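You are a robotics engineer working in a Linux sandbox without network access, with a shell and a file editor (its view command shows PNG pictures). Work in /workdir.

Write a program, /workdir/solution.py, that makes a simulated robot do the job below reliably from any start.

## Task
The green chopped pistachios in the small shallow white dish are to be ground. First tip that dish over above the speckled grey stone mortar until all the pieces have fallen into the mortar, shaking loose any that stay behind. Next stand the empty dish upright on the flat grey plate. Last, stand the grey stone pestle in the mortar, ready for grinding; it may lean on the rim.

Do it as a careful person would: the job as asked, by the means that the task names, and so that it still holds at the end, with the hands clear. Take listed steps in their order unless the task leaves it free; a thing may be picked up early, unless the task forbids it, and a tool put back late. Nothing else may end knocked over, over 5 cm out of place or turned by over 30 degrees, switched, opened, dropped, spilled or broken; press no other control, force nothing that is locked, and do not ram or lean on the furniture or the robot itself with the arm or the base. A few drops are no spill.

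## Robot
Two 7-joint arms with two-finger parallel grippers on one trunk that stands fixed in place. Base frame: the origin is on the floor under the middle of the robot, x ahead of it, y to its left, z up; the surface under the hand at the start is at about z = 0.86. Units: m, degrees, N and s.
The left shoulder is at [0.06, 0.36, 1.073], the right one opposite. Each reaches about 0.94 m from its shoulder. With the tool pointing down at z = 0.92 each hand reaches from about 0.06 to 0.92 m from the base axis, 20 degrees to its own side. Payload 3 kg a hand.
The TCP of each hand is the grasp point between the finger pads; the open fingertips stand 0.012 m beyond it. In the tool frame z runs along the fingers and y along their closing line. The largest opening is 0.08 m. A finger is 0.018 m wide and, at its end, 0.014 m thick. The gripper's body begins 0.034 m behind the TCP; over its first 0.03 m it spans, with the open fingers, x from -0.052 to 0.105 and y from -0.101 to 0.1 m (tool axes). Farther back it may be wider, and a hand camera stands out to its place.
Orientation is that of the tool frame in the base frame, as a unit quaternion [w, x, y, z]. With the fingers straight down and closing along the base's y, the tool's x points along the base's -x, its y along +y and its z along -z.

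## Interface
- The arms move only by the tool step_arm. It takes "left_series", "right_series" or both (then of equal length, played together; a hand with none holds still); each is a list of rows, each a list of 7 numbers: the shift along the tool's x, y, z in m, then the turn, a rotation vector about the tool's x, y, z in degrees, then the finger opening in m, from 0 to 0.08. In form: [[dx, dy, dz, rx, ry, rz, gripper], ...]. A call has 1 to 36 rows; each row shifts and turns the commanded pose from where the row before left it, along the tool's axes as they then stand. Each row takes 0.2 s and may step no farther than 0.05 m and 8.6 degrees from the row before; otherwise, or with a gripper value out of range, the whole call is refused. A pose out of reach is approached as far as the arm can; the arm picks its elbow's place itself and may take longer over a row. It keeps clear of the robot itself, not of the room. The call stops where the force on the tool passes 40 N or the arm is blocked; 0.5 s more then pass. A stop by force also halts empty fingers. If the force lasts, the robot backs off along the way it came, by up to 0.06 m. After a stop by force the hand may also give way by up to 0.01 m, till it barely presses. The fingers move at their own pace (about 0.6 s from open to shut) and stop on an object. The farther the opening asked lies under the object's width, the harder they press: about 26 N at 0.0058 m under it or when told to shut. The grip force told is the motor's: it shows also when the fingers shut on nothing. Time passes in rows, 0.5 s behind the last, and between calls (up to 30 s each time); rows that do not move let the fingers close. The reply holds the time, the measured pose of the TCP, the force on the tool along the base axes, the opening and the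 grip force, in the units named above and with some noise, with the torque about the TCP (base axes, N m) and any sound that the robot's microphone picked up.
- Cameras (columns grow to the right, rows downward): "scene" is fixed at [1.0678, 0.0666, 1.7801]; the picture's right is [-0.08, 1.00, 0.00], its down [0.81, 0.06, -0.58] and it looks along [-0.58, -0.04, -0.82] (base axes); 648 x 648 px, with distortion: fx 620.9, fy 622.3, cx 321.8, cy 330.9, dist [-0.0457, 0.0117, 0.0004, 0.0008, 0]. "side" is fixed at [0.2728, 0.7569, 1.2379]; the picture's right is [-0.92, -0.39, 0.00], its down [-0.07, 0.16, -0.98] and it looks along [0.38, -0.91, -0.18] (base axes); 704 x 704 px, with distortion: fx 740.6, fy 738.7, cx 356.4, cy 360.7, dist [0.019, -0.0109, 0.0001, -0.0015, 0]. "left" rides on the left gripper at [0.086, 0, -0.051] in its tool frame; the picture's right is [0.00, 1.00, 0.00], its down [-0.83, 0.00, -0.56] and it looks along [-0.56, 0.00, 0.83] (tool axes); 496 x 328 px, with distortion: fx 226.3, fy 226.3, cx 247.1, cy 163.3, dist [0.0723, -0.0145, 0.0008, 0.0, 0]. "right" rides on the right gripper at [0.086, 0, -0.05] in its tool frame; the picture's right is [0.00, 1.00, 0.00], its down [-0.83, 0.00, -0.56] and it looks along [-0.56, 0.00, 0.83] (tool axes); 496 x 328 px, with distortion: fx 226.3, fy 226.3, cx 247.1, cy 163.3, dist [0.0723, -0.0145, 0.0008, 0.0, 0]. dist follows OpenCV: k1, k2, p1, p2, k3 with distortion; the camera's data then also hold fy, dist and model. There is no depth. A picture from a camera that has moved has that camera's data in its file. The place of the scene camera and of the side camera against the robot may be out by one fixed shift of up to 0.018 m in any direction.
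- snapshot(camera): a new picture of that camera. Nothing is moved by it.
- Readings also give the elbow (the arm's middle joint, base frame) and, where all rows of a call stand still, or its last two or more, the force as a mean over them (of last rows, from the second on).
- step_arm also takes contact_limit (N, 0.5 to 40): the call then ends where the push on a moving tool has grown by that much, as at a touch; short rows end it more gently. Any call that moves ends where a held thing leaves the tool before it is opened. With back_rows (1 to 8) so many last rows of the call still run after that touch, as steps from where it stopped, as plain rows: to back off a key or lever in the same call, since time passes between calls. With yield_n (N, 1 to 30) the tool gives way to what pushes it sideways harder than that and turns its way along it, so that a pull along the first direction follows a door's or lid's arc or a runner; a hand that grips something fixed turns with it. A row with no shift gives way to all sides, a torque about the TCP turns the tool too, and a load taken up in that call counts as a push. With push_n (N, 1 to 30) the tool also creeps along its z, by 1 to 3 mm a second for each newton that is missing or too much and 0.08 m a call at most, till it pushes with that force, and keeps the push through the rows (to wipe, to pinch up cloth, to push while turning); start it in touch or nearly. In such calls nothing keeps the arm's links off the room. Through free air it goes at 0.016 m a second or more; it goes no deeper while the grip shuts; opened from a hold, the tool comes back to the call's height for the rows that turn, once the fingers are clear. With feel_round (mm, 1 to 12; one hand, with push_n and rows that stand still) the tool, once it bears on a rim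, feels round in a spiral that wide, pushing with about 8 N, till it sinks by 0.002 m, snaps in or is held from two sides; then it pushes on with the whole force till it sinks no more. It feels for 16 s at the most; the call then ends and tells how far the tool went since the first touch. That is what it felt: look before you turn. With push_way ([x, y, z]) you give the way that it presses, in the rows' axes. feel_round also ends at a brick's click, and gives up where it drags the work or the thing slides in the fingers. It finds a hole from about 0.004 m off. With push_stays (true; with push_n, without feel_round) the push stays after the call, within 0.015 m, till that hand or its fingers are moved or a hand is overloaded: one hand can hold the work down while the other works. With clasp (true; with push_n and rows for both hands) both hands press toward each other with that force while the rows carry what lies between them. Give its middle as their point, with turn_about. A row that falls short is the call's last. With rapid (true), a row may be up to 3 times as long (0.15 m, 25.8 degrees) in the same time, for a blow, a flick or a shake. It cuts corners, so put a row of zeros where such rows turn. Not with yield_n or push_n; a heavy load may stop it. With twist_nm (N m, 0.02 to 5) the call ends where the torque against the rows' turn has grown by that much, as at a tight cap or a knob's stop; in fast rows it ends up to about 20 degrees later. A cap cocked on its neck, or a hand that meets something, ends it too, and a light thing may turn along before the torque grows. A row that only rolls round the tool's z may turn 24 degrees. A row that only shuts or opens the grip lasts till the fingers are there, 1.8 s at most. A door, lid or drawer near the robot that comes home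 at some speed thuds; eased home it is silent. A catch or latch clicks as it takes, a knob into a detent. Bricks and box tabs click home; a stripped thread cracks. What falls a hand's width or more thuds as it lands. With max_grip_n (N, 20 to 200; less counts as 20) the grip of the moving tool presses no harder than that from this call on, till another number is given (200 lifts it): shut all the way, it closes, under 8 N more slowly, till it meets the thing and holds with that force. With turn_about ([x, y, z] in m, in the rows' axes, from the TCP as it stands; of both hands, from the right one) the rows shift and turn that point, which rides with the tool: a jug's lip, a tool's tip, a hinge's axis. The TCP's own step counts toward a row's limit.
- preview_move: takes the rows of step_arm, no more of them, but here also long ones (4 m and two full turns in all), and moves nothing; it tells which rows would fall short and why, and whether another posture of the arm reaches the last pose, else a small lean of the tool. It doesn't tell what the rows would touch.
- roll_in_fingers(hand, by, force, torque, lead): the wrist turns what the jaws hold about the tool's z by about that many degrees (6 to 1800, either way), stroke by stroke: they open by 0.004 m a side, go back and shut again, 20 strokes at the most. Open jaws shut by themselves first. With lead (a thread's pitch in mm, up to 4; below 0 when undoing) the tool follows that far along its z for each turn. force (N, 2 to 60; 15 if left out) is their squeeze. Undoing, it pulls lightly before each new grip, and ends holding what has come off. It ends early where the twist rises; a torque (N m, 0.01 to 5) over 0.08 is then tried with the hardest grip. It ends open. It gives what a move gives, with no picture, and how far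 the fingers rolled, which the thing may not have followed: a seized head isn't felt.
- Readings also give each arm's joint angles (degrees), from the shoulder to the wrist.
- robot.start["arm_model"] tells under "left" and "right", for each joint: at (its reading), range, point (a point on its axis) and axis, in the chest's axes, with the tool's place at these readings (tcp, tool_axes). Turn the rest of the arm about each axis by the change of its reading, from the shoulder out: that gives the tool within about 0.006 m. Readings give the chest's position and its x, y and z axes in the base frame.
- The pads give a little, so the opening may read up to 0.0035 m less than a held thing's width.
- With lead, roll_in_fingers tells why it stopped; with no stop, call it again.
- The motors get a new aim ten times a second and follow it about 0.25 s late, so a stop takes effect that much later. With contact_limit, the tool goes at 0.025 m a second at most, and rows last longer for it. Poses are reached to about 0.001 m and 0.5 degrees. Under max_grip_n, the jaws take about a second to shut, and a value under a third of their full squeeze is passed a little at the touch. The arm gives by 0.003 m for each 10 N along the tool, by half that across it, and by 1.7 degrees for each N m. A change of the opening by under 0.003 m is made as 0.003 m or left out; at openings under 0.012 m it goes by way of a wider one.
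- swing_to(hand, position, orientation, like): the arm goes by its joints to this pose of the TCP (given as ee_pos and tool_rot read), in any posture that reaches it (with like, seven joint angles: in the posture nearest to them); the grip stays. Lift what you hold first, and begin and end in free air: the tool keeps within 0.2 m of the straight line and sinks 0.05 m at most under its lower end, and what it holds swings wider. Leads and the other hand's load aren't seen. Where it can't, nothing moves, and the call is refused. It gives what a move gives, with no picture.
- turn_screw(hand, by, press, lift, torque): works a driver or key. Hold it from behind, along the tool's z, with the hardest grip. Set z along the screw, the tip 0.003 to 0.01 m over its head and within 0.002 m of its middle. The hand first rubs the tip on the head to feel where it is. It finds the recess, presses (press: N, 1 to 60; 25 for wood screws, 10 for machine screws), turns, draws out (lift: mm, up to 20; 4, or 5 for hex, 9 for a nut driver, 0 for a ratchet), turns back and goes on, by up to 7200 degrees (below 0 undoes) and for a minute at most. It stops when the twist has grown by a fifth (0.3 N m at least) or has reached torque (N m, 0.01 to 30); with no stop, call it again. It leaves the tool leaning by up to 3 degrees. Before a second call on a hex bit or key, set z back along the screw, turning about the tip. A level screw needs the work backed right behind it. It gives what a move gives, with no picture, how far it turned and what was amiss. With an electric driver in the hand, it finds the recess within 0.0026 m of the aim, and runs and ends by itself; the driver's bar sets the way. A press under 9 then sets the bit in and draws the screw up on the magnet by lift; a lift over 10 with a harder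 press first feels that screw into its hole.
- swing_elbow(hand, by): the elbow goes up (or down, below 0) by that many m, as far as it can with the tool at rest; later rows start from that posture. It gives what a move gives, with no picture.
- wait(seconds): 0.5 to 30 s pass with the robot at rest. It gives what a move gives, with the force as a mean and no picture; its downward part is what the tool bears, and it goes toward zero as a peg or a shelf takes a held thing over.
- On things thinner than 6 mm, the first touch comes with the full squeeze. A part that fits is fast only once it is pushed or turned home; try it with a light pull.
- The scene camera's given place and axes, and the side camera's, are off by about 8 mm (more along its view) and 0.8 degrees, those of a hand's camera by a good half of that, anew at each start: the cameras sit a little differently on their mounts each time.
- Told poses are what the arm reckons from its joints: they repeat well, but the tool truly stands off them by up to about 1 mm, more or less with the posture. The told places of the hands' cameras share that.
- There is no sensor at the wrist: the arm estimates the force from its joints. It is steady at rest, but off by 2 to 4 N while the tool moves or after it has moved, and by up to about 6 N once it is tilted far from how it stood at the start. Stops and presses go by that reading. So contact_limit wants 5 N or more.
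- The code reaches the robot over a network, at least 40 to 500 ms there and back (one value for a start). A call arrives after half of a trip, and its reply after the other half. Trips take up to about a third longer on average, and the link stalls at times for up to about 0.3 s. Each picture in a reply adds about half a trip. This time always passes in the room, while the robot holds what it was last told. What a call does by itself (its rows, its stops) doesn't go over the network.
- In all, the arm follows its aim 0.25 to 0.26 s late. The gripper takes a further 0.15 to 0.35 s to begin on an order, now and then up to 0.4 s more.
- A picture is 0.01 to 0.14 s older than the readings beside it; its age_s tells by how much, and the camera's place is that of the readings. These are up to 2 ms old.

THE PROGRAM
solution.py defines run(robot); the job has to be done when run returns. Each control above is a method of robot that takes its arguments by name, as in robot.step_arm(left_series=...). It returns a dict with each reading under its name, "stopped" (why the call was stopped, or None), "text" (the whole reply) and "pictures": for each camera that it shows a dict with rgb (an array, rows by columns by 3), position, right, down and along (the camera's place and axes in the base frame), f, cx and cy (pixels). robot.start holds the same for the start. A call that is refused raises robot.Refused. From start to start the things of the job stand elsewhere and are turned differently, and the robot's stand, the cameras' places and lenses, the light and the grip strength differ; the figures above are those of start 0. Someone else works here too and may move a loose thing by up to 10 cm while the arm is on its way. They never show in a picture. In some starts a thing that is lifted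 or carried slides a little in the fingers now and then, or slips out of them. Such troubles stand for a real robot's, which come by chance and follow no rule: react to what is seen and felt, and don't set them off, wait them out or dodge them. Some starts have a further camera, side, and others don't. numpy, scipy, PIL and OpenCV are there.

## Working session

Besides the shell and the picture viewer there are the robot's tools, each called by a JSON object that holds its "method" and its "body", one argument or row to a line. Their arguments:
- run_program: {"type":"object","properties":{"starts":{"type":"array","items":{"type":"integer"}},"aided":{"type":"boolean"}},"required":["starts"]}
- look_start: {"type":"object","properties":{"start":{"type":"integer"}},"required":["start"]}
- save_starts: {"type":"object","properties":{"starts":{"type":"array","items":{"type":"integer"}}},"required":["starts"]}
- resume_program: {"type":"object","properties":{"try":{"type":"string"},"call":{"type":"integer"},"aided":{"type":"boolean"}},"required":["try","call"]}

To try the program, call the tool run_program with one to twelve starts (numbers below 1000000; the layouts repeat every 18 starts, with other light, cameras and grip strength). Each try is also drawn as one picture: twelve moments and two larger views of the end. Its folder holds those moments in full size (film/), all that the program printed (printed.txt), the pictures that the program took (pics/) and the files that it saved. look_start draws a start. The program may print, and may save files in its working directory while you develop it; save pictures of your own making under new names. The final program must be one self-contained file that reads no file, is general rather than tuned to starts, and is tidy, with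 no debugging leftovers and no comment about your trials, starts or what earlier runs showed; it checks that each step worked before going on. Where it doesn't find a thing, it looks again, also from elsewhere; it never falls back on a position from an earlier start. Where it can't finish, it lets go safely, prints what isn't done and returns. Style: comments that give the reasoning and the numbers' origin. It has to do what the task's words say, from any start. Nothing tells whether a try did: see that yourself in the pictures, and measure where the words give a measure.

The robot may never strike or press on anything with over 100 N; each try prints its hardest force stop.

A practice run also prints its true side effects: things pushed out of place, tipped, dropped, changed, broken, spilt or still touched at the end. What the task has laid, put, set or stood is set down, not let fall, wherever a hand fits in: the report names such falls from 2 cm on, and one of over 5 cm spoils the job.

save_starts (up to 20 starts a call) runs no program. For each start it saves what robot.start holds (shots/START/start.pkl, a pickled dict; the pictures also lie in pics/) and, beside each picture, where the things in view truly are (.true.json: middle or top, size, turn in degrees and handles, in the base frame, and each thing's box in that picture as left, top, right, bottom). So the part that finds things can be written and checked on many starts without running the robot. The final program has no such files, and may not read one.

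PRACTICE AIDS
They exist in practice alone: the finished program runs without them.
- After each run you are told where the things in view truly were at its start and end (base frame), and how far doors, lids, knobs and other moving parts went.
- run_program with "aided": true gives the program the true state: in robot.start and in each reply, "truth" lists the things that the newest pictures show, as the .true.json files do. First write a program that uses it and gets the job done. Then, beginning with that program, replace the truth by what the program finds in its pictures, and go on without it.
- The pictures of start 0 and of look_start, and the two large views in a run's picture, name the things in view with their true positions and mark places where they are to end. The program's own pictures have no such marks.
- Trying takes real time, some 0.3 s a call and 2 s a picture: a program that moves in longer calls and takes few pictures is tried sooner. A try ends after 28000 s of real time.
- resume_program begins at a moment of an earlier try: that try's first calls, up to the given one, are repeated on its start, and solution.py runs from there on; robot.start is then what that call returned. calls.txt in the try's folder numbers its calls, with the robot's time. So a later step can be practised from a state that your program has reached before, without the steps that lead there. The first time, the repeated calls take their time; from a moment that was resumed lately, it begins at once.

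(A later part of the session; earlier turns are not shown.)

View /workdir/pics/m0.png

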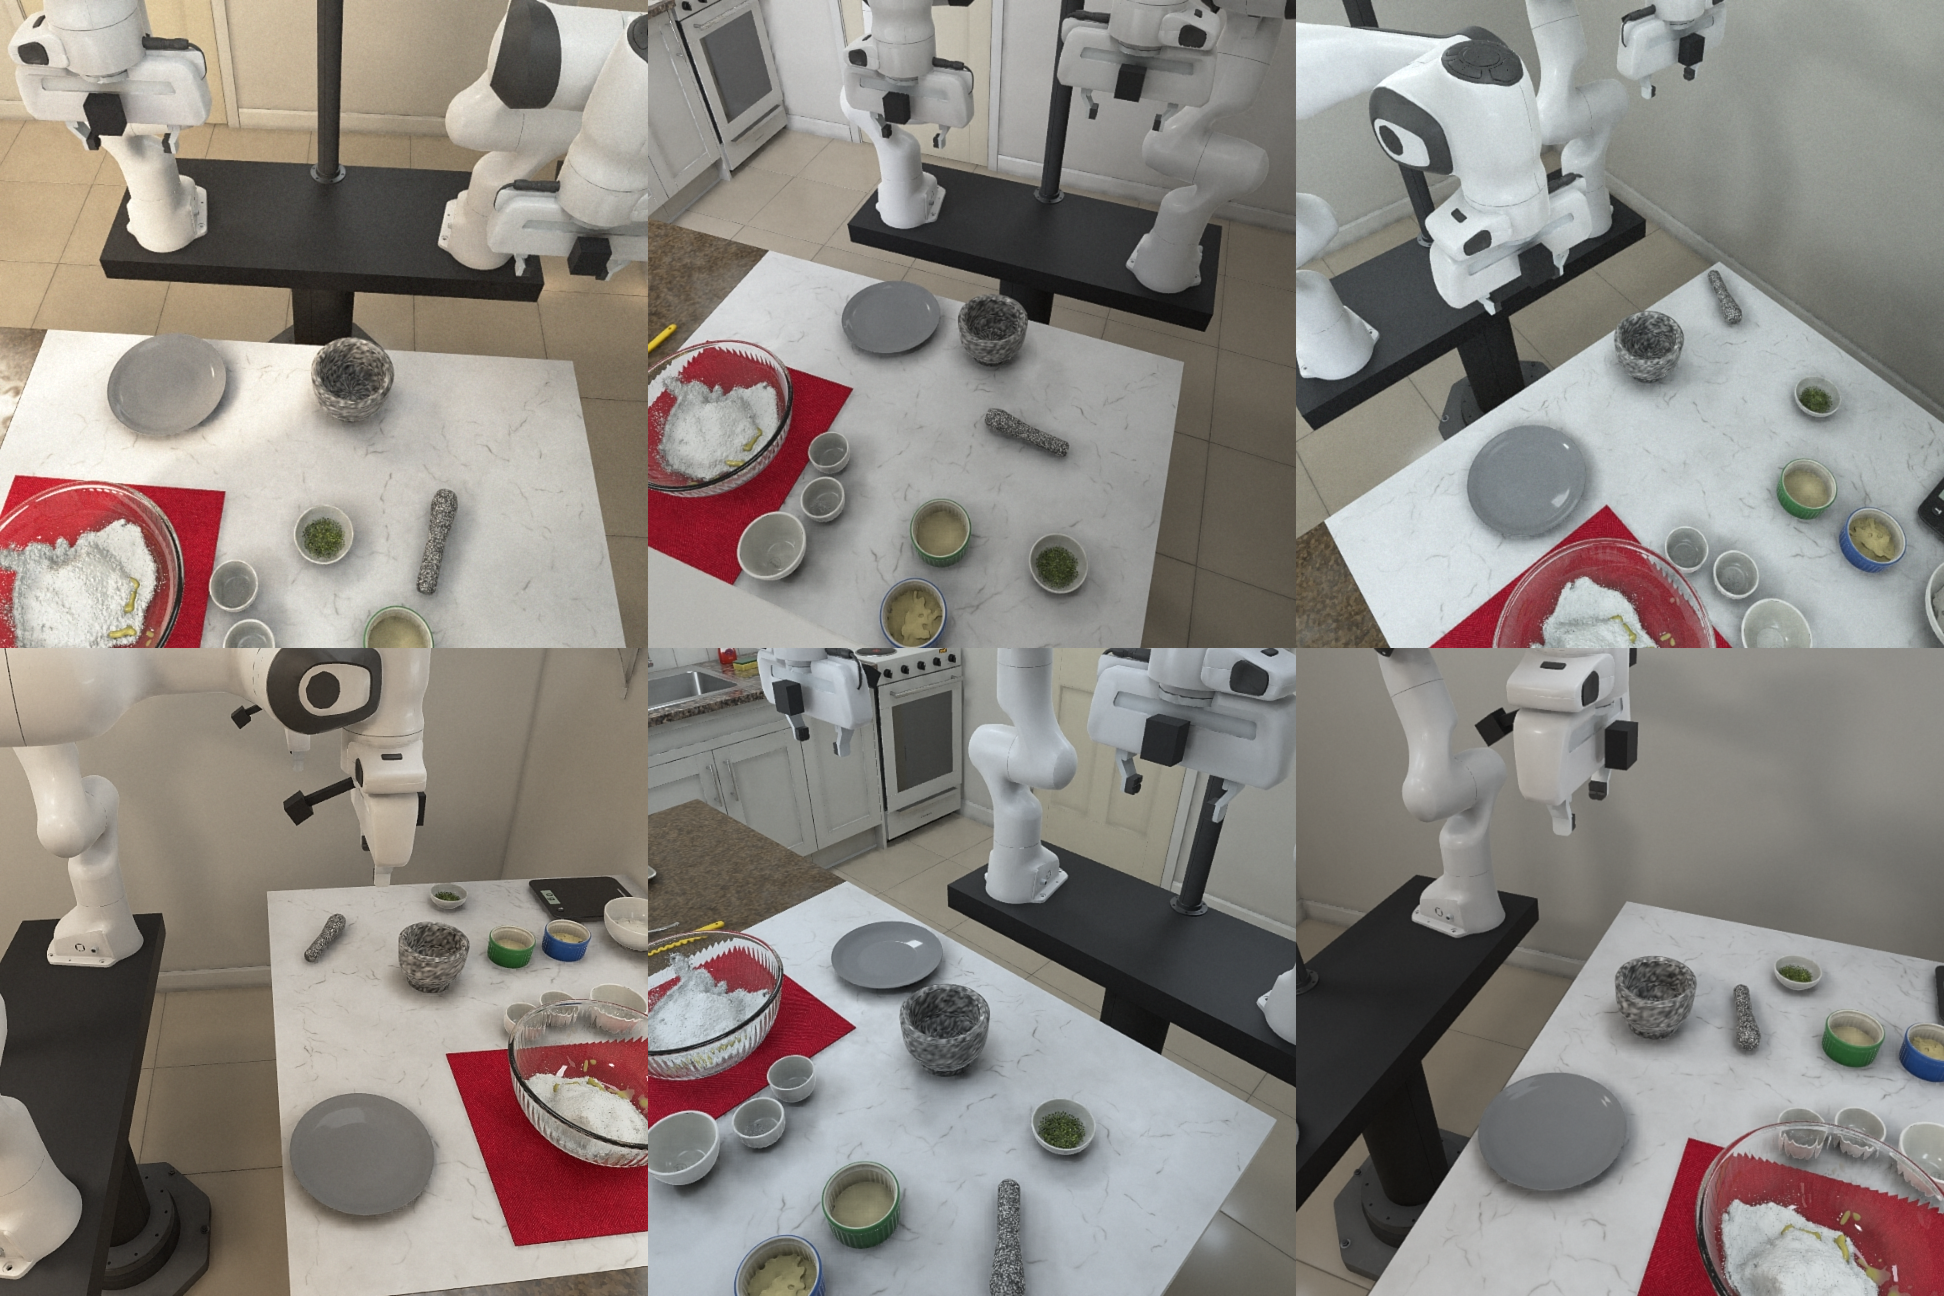

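View /workdir/pics/m1.png

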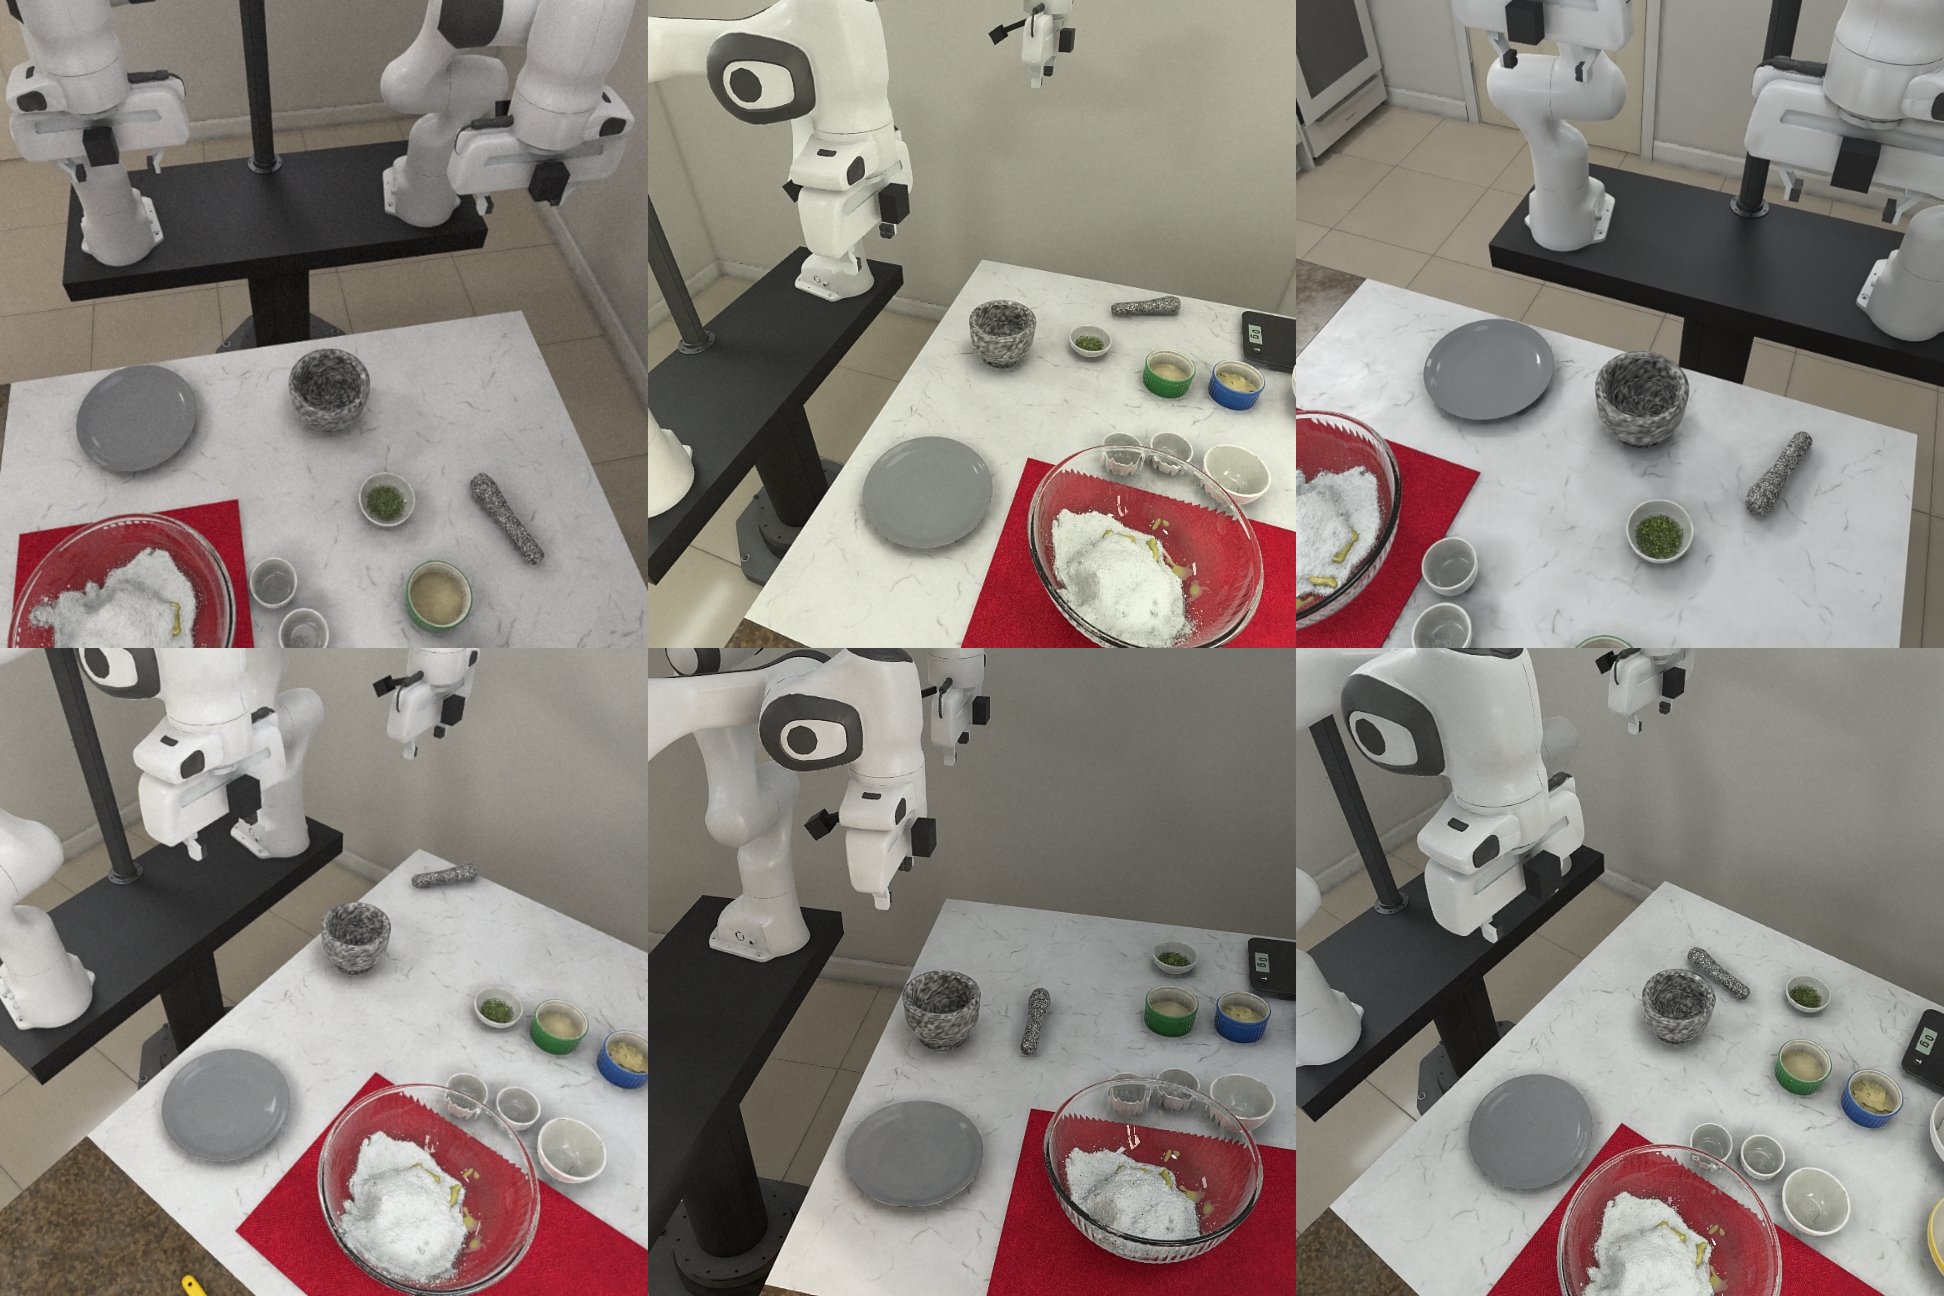

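View /workdir/pics/m2.png

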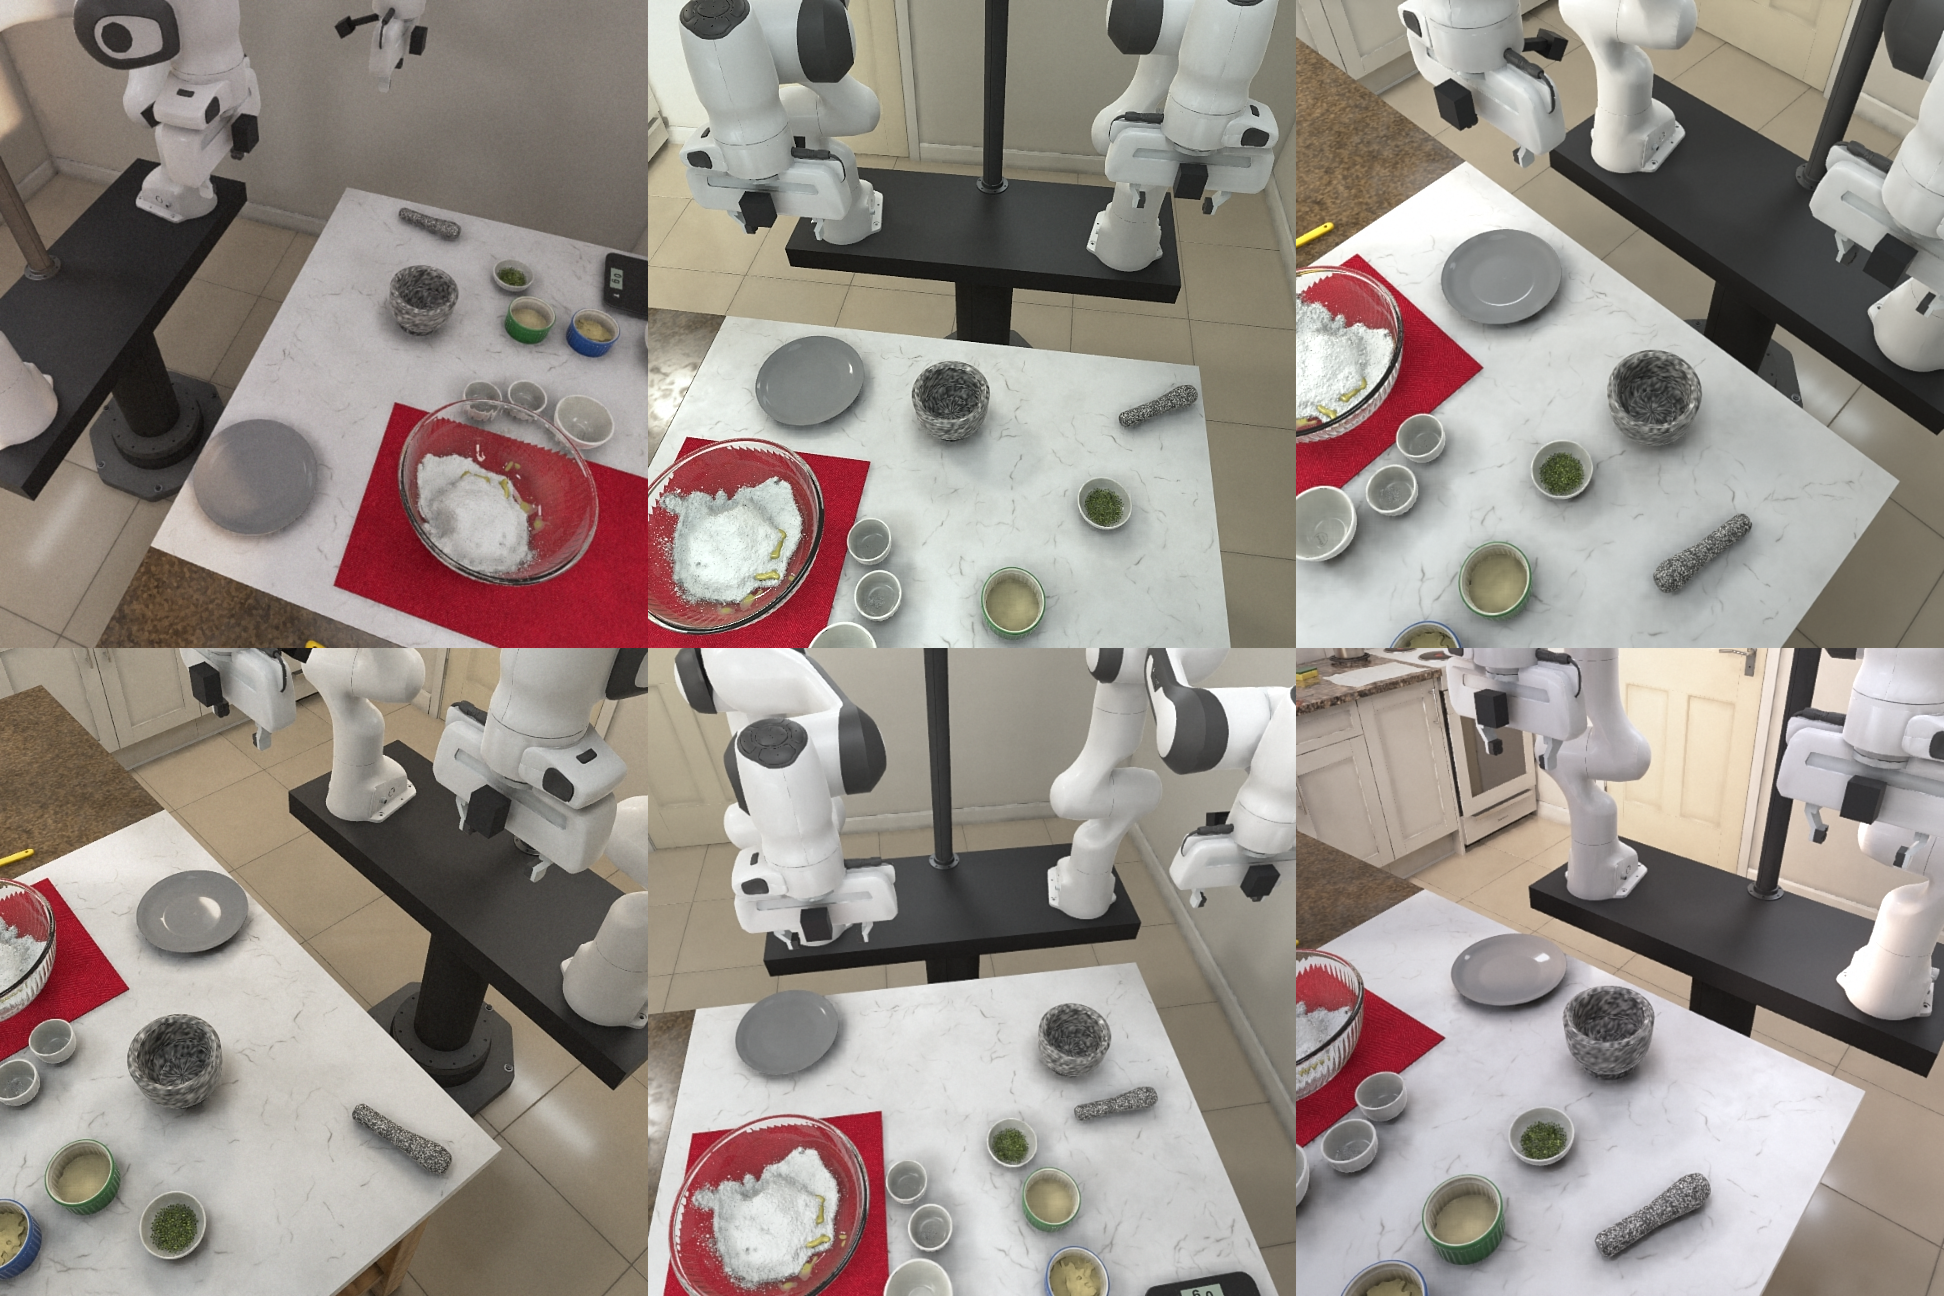

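```bash
cd /workdir; cat > crops.py <<'E'
import json
from PIL import Image
rows=[]
W=320
im=Image.new('RGB',(W*6,W*3))
names=['dish of chopped pistachios','mortar','pestle']
for r,n in enumerate(names):
    c=[]
    for s in range(18):
        for t in json.load(open(f'shots/{s}/pics/000_side.true.json'))['things']:
            if t['name']==n and 'box' in t:
                b=t['box']; c.append((max(b[2]-b[0],b[3]-b[1]),s,b))
    c.sort(reverse=True)
    for i,(w,s,b) in enumerate(c[:6]):
        cx,cy=(b[0]+b[2])/2,(b[1]+b[3])/2;h=w*.6
        im.paste(Image.open(f'shots/{s}/pics/000_side.png').crop((int(cx-h),int(cy-h),int(cx+h),int(cy+h))).resize((W,W),Image.BICUBIC),(i*W,r*W))
        print(n,s,w,json.load(open(f'shots/{s}/pics/000_side.json'))['position'])
im.save('pics/crops.png')
E
python3 crops.py
python3 -c "
from PIL import Image
im=Image.new('RGB',(496*4,328*3))
for i,s in enumerate([0,1,3,6,8,10,12,13,14,15,16,17]):
    im.paste(Image.open(f'shots/{s}/pics/000_left.png'),((i%4)*496,(i//4)*328))
im.save('pics/left.png')
"
```

```text
dish of chopped pistachios 2 116 [1.1705, 0.6916, 1.2375]
dish of chopped pistachios 5 101 [0.8336, 0.7221, 1.3135]
dish of chopped pistachios 13 84 [0.2412, 0.8514, 1.3575]
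dish of chopped pistachios 12 84 [0.4643, 0.8052, 1.3206]
dish of chopped pistachios 0 71 [0.2728, 0.7569, 1.2379]
dish of chopped pistachios 17 69 [0.2662, -0.6874, 1.414]
mortar 0 125 [0.2728, 0.7569, 1.2379]
mortar 17 119 [0.2662, -0.6874, 1.414]
mortar 9 117 [-0.0629, 0.6314, 1.3261]
mortar 2 115 [1.1705, 0.6916, 1.2375]
mortar 5 111 [0.8336, 0.7221, 1.3135]
mortar 10 110 [0.3899, -0.8612, 1.4118]
pestle 9 171 [-0.0629, 0.6314, 1.3261]
pestle 12 153 [0.4643, 0.8052, 1.3206]
pestle 2 153 [1.1705, 0.6916, 1.2375]
pestle 13 128 [0.2412, 0.8514, 1.3575]
pestle 6 116 [0.0107, 0.9441, 1.3622]
pestle 17 109 [0.2662, -0.6874, 1.414]
```

View /workdir/pics/crops.png

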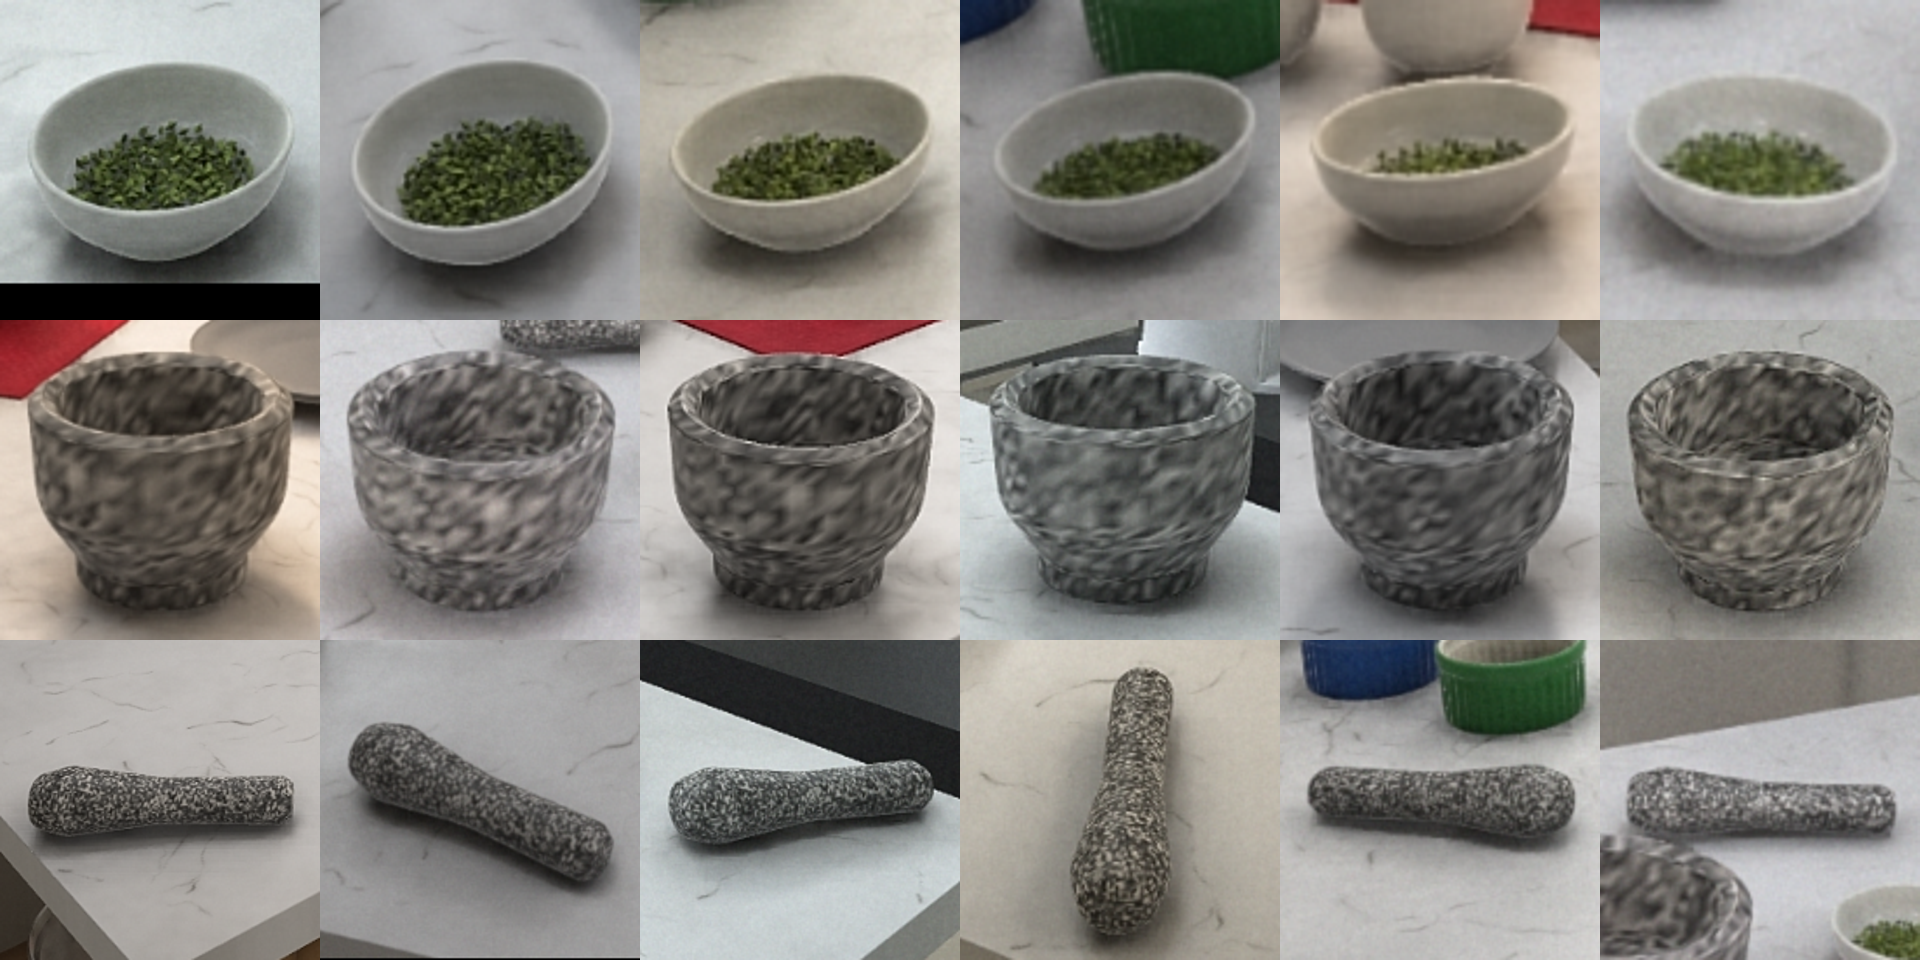

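View /workdir/pics/left.png

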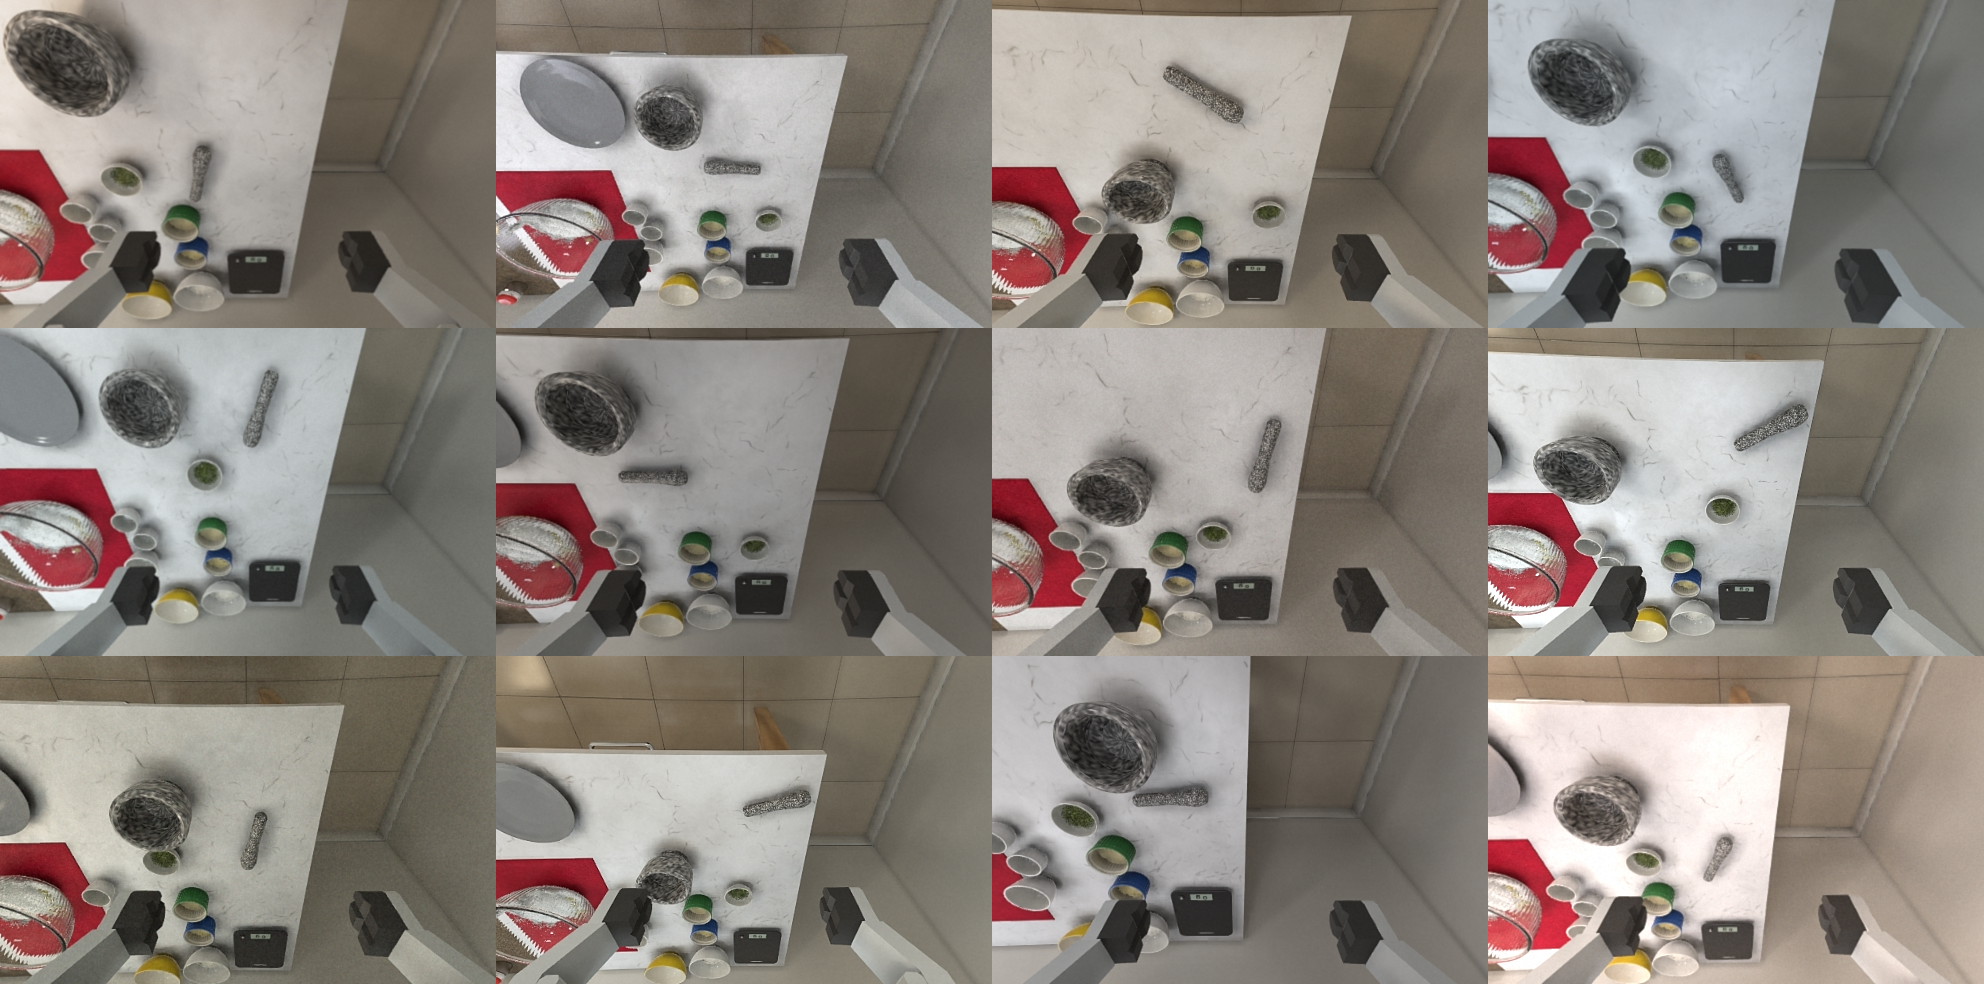

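```bash
mkdir -p /workdir/dev; cd /workdir; cat > dev/common.py <<'E'
import numpy as np, cv2, json, pickle
def project(cam,P):
    P=np.asarray(P,float)-np.asarray(cam['position'])
    z=P@np.asarray(cam['along']); x=P@np.asarray(cam['right'])/z; y=P@np.asarray(cam['down'])/z
    k1,k2,p1,p2,k3=cam.get('dist',np.zeros(5)); r2=x*x+y*y; g=1+k1*r2+k2*r2*r2+k3*r2**3
    xd=x*g+2*p1*x*y+p2*(r2+2*x*x); yd=y*g+p1*(r2+2*y*y)+2*p2*x*y
    return np.stack([cam['f']*xd+cam['cx'],cam.get('fy',cam['f'])*yd+cam['cy']],-1)
def load(s): return pickle.load(open(f'/workdir/shots/{s}/start.pkl','rb'))
def truth(s):
    th={}
    for c in ['scene','left','right','side']:
        try: T=json.load(open(f'/workdir/shots/{s}/pics/000_{c}.true.json'))['things']
        except FileNotFoundError: continue
        for t in T:
            if 'centre' in t: th[t['name'].split()[-1] if 'dish' not in t['name'] else 'dish']=t
    return th
E
cat > dev/prof.py <<'E'
import sys; sys.path.insert(0,'dev')
from common import *
def panel(s,name,prof,off,camn='side',S=900):
    d=load(s); cam=d['pictures'][camn]; c=np.array(truth(s)[name]['centre']); 
    a=np.linspace(0,2*np.pi,200)
    rings=[project(cam,np.c_[c[0]+r*np.cos(a),c[1]+r*np.sin(a),np.full(200,.86+z)])+off for r,z in prof]
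    al=np.vstack(rings); m=(al.min(0)+al.max(0))/2; h=(al.max(0)-al.min(0)).max()*.6
    k=S/(2*h); M=np.array([[k,0,S/2-k*m[0]],[0,k,S/2-k*m[1]]])
    im=cv2.warpAffine(cam['rgb'],M,(S,S),flags=cv2.INTER_CUBIC)
    for r in rings:
        for p in r[::2]@M[:,:2].T+M[:,2]: cv2.circle(im,tuple(int(v) for v in p),1,(255,0,0),-1)
    return im,k
if __name__=='__main__':
    dish=[(.0425,.029),(.040,.021),(.034,.012),(.026,.005),(.02,0)]
    mort=[(.065,.088),(.052,.09),(.063,.06),(.055,.035),(.042,.015),(.043,0)]
    a,k1=panel(2,'dish',dish,np.array(eval(sys.argv[1])));b,k2=panel(0,'mortar',mort,np.array(eval(sys.argv[2])));print(k1,k2)
    cv2.imwrite('pics/prof.png',np.hstack([a,b])[:,:,::-1])
E
python3 dev/prof.py 0,0 0,0
```

```text
6.674027627445969 5.947238819465411
```

View /workdir/pics/prof.png

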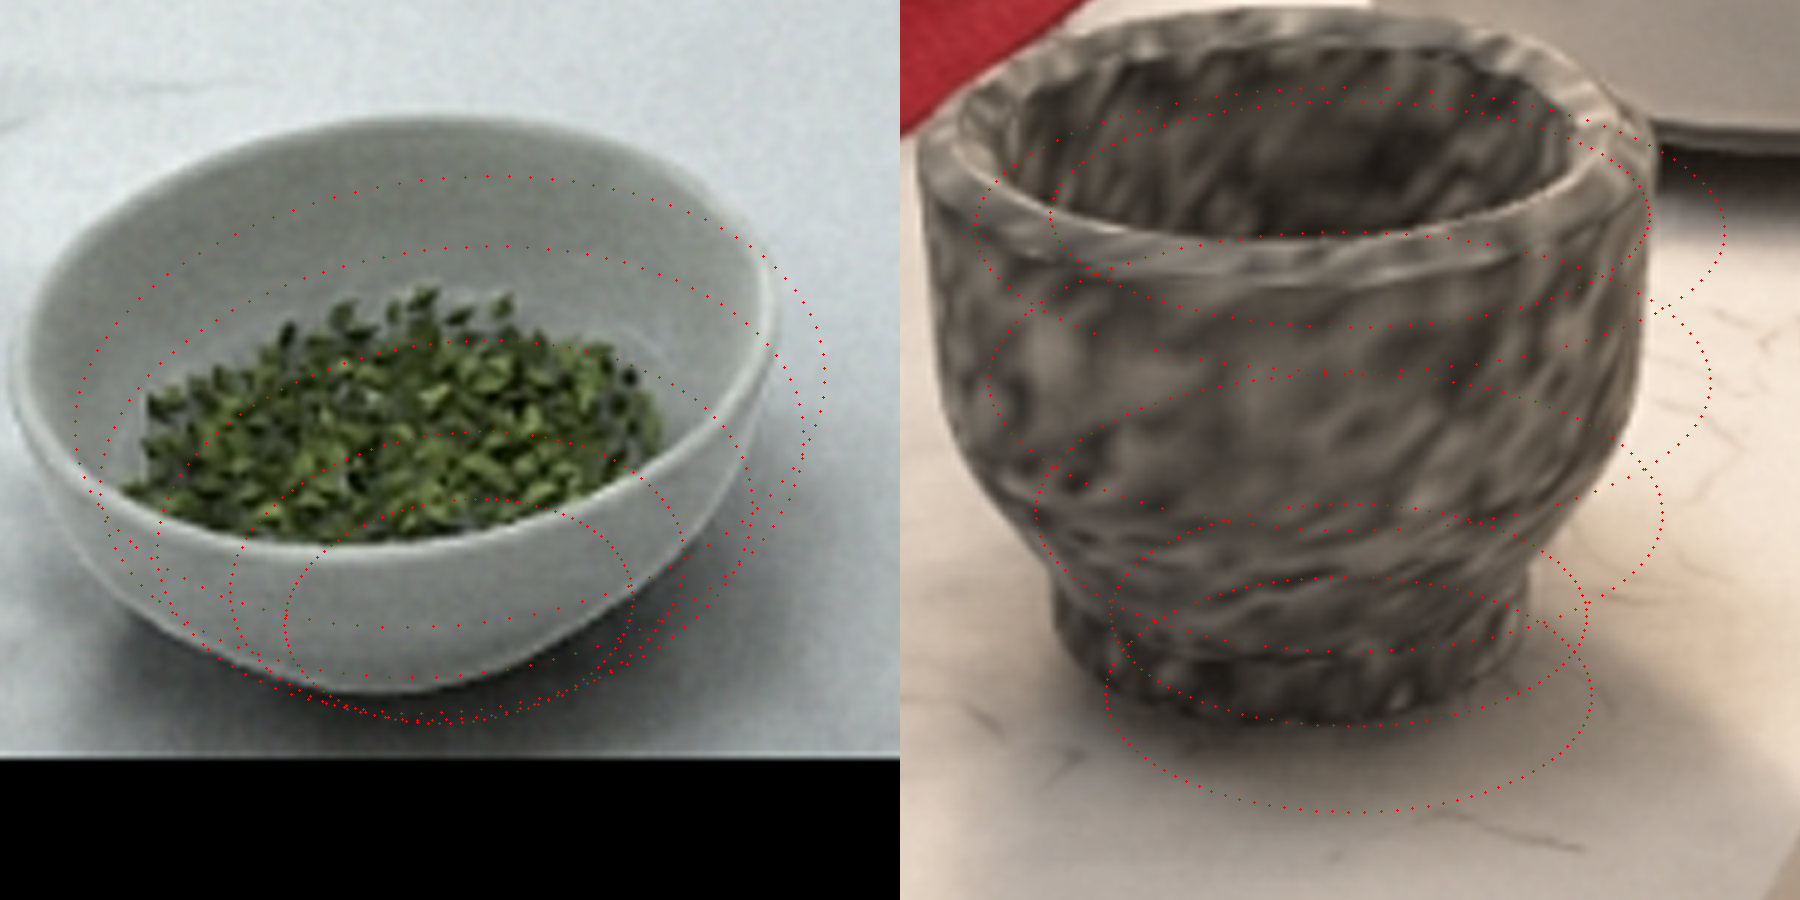

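```bash
cd /workdir; sed -i 's/dish=\[.*/dish=[(.0425,.029),(.040,.021),(.034,.012),(.023,0.001)]/' dev/prof.py; python3 dev/prof.py "(-8.5,-9)" "(-11,-14)"
```

```text
6.674027627445969 5.947238819465411
```

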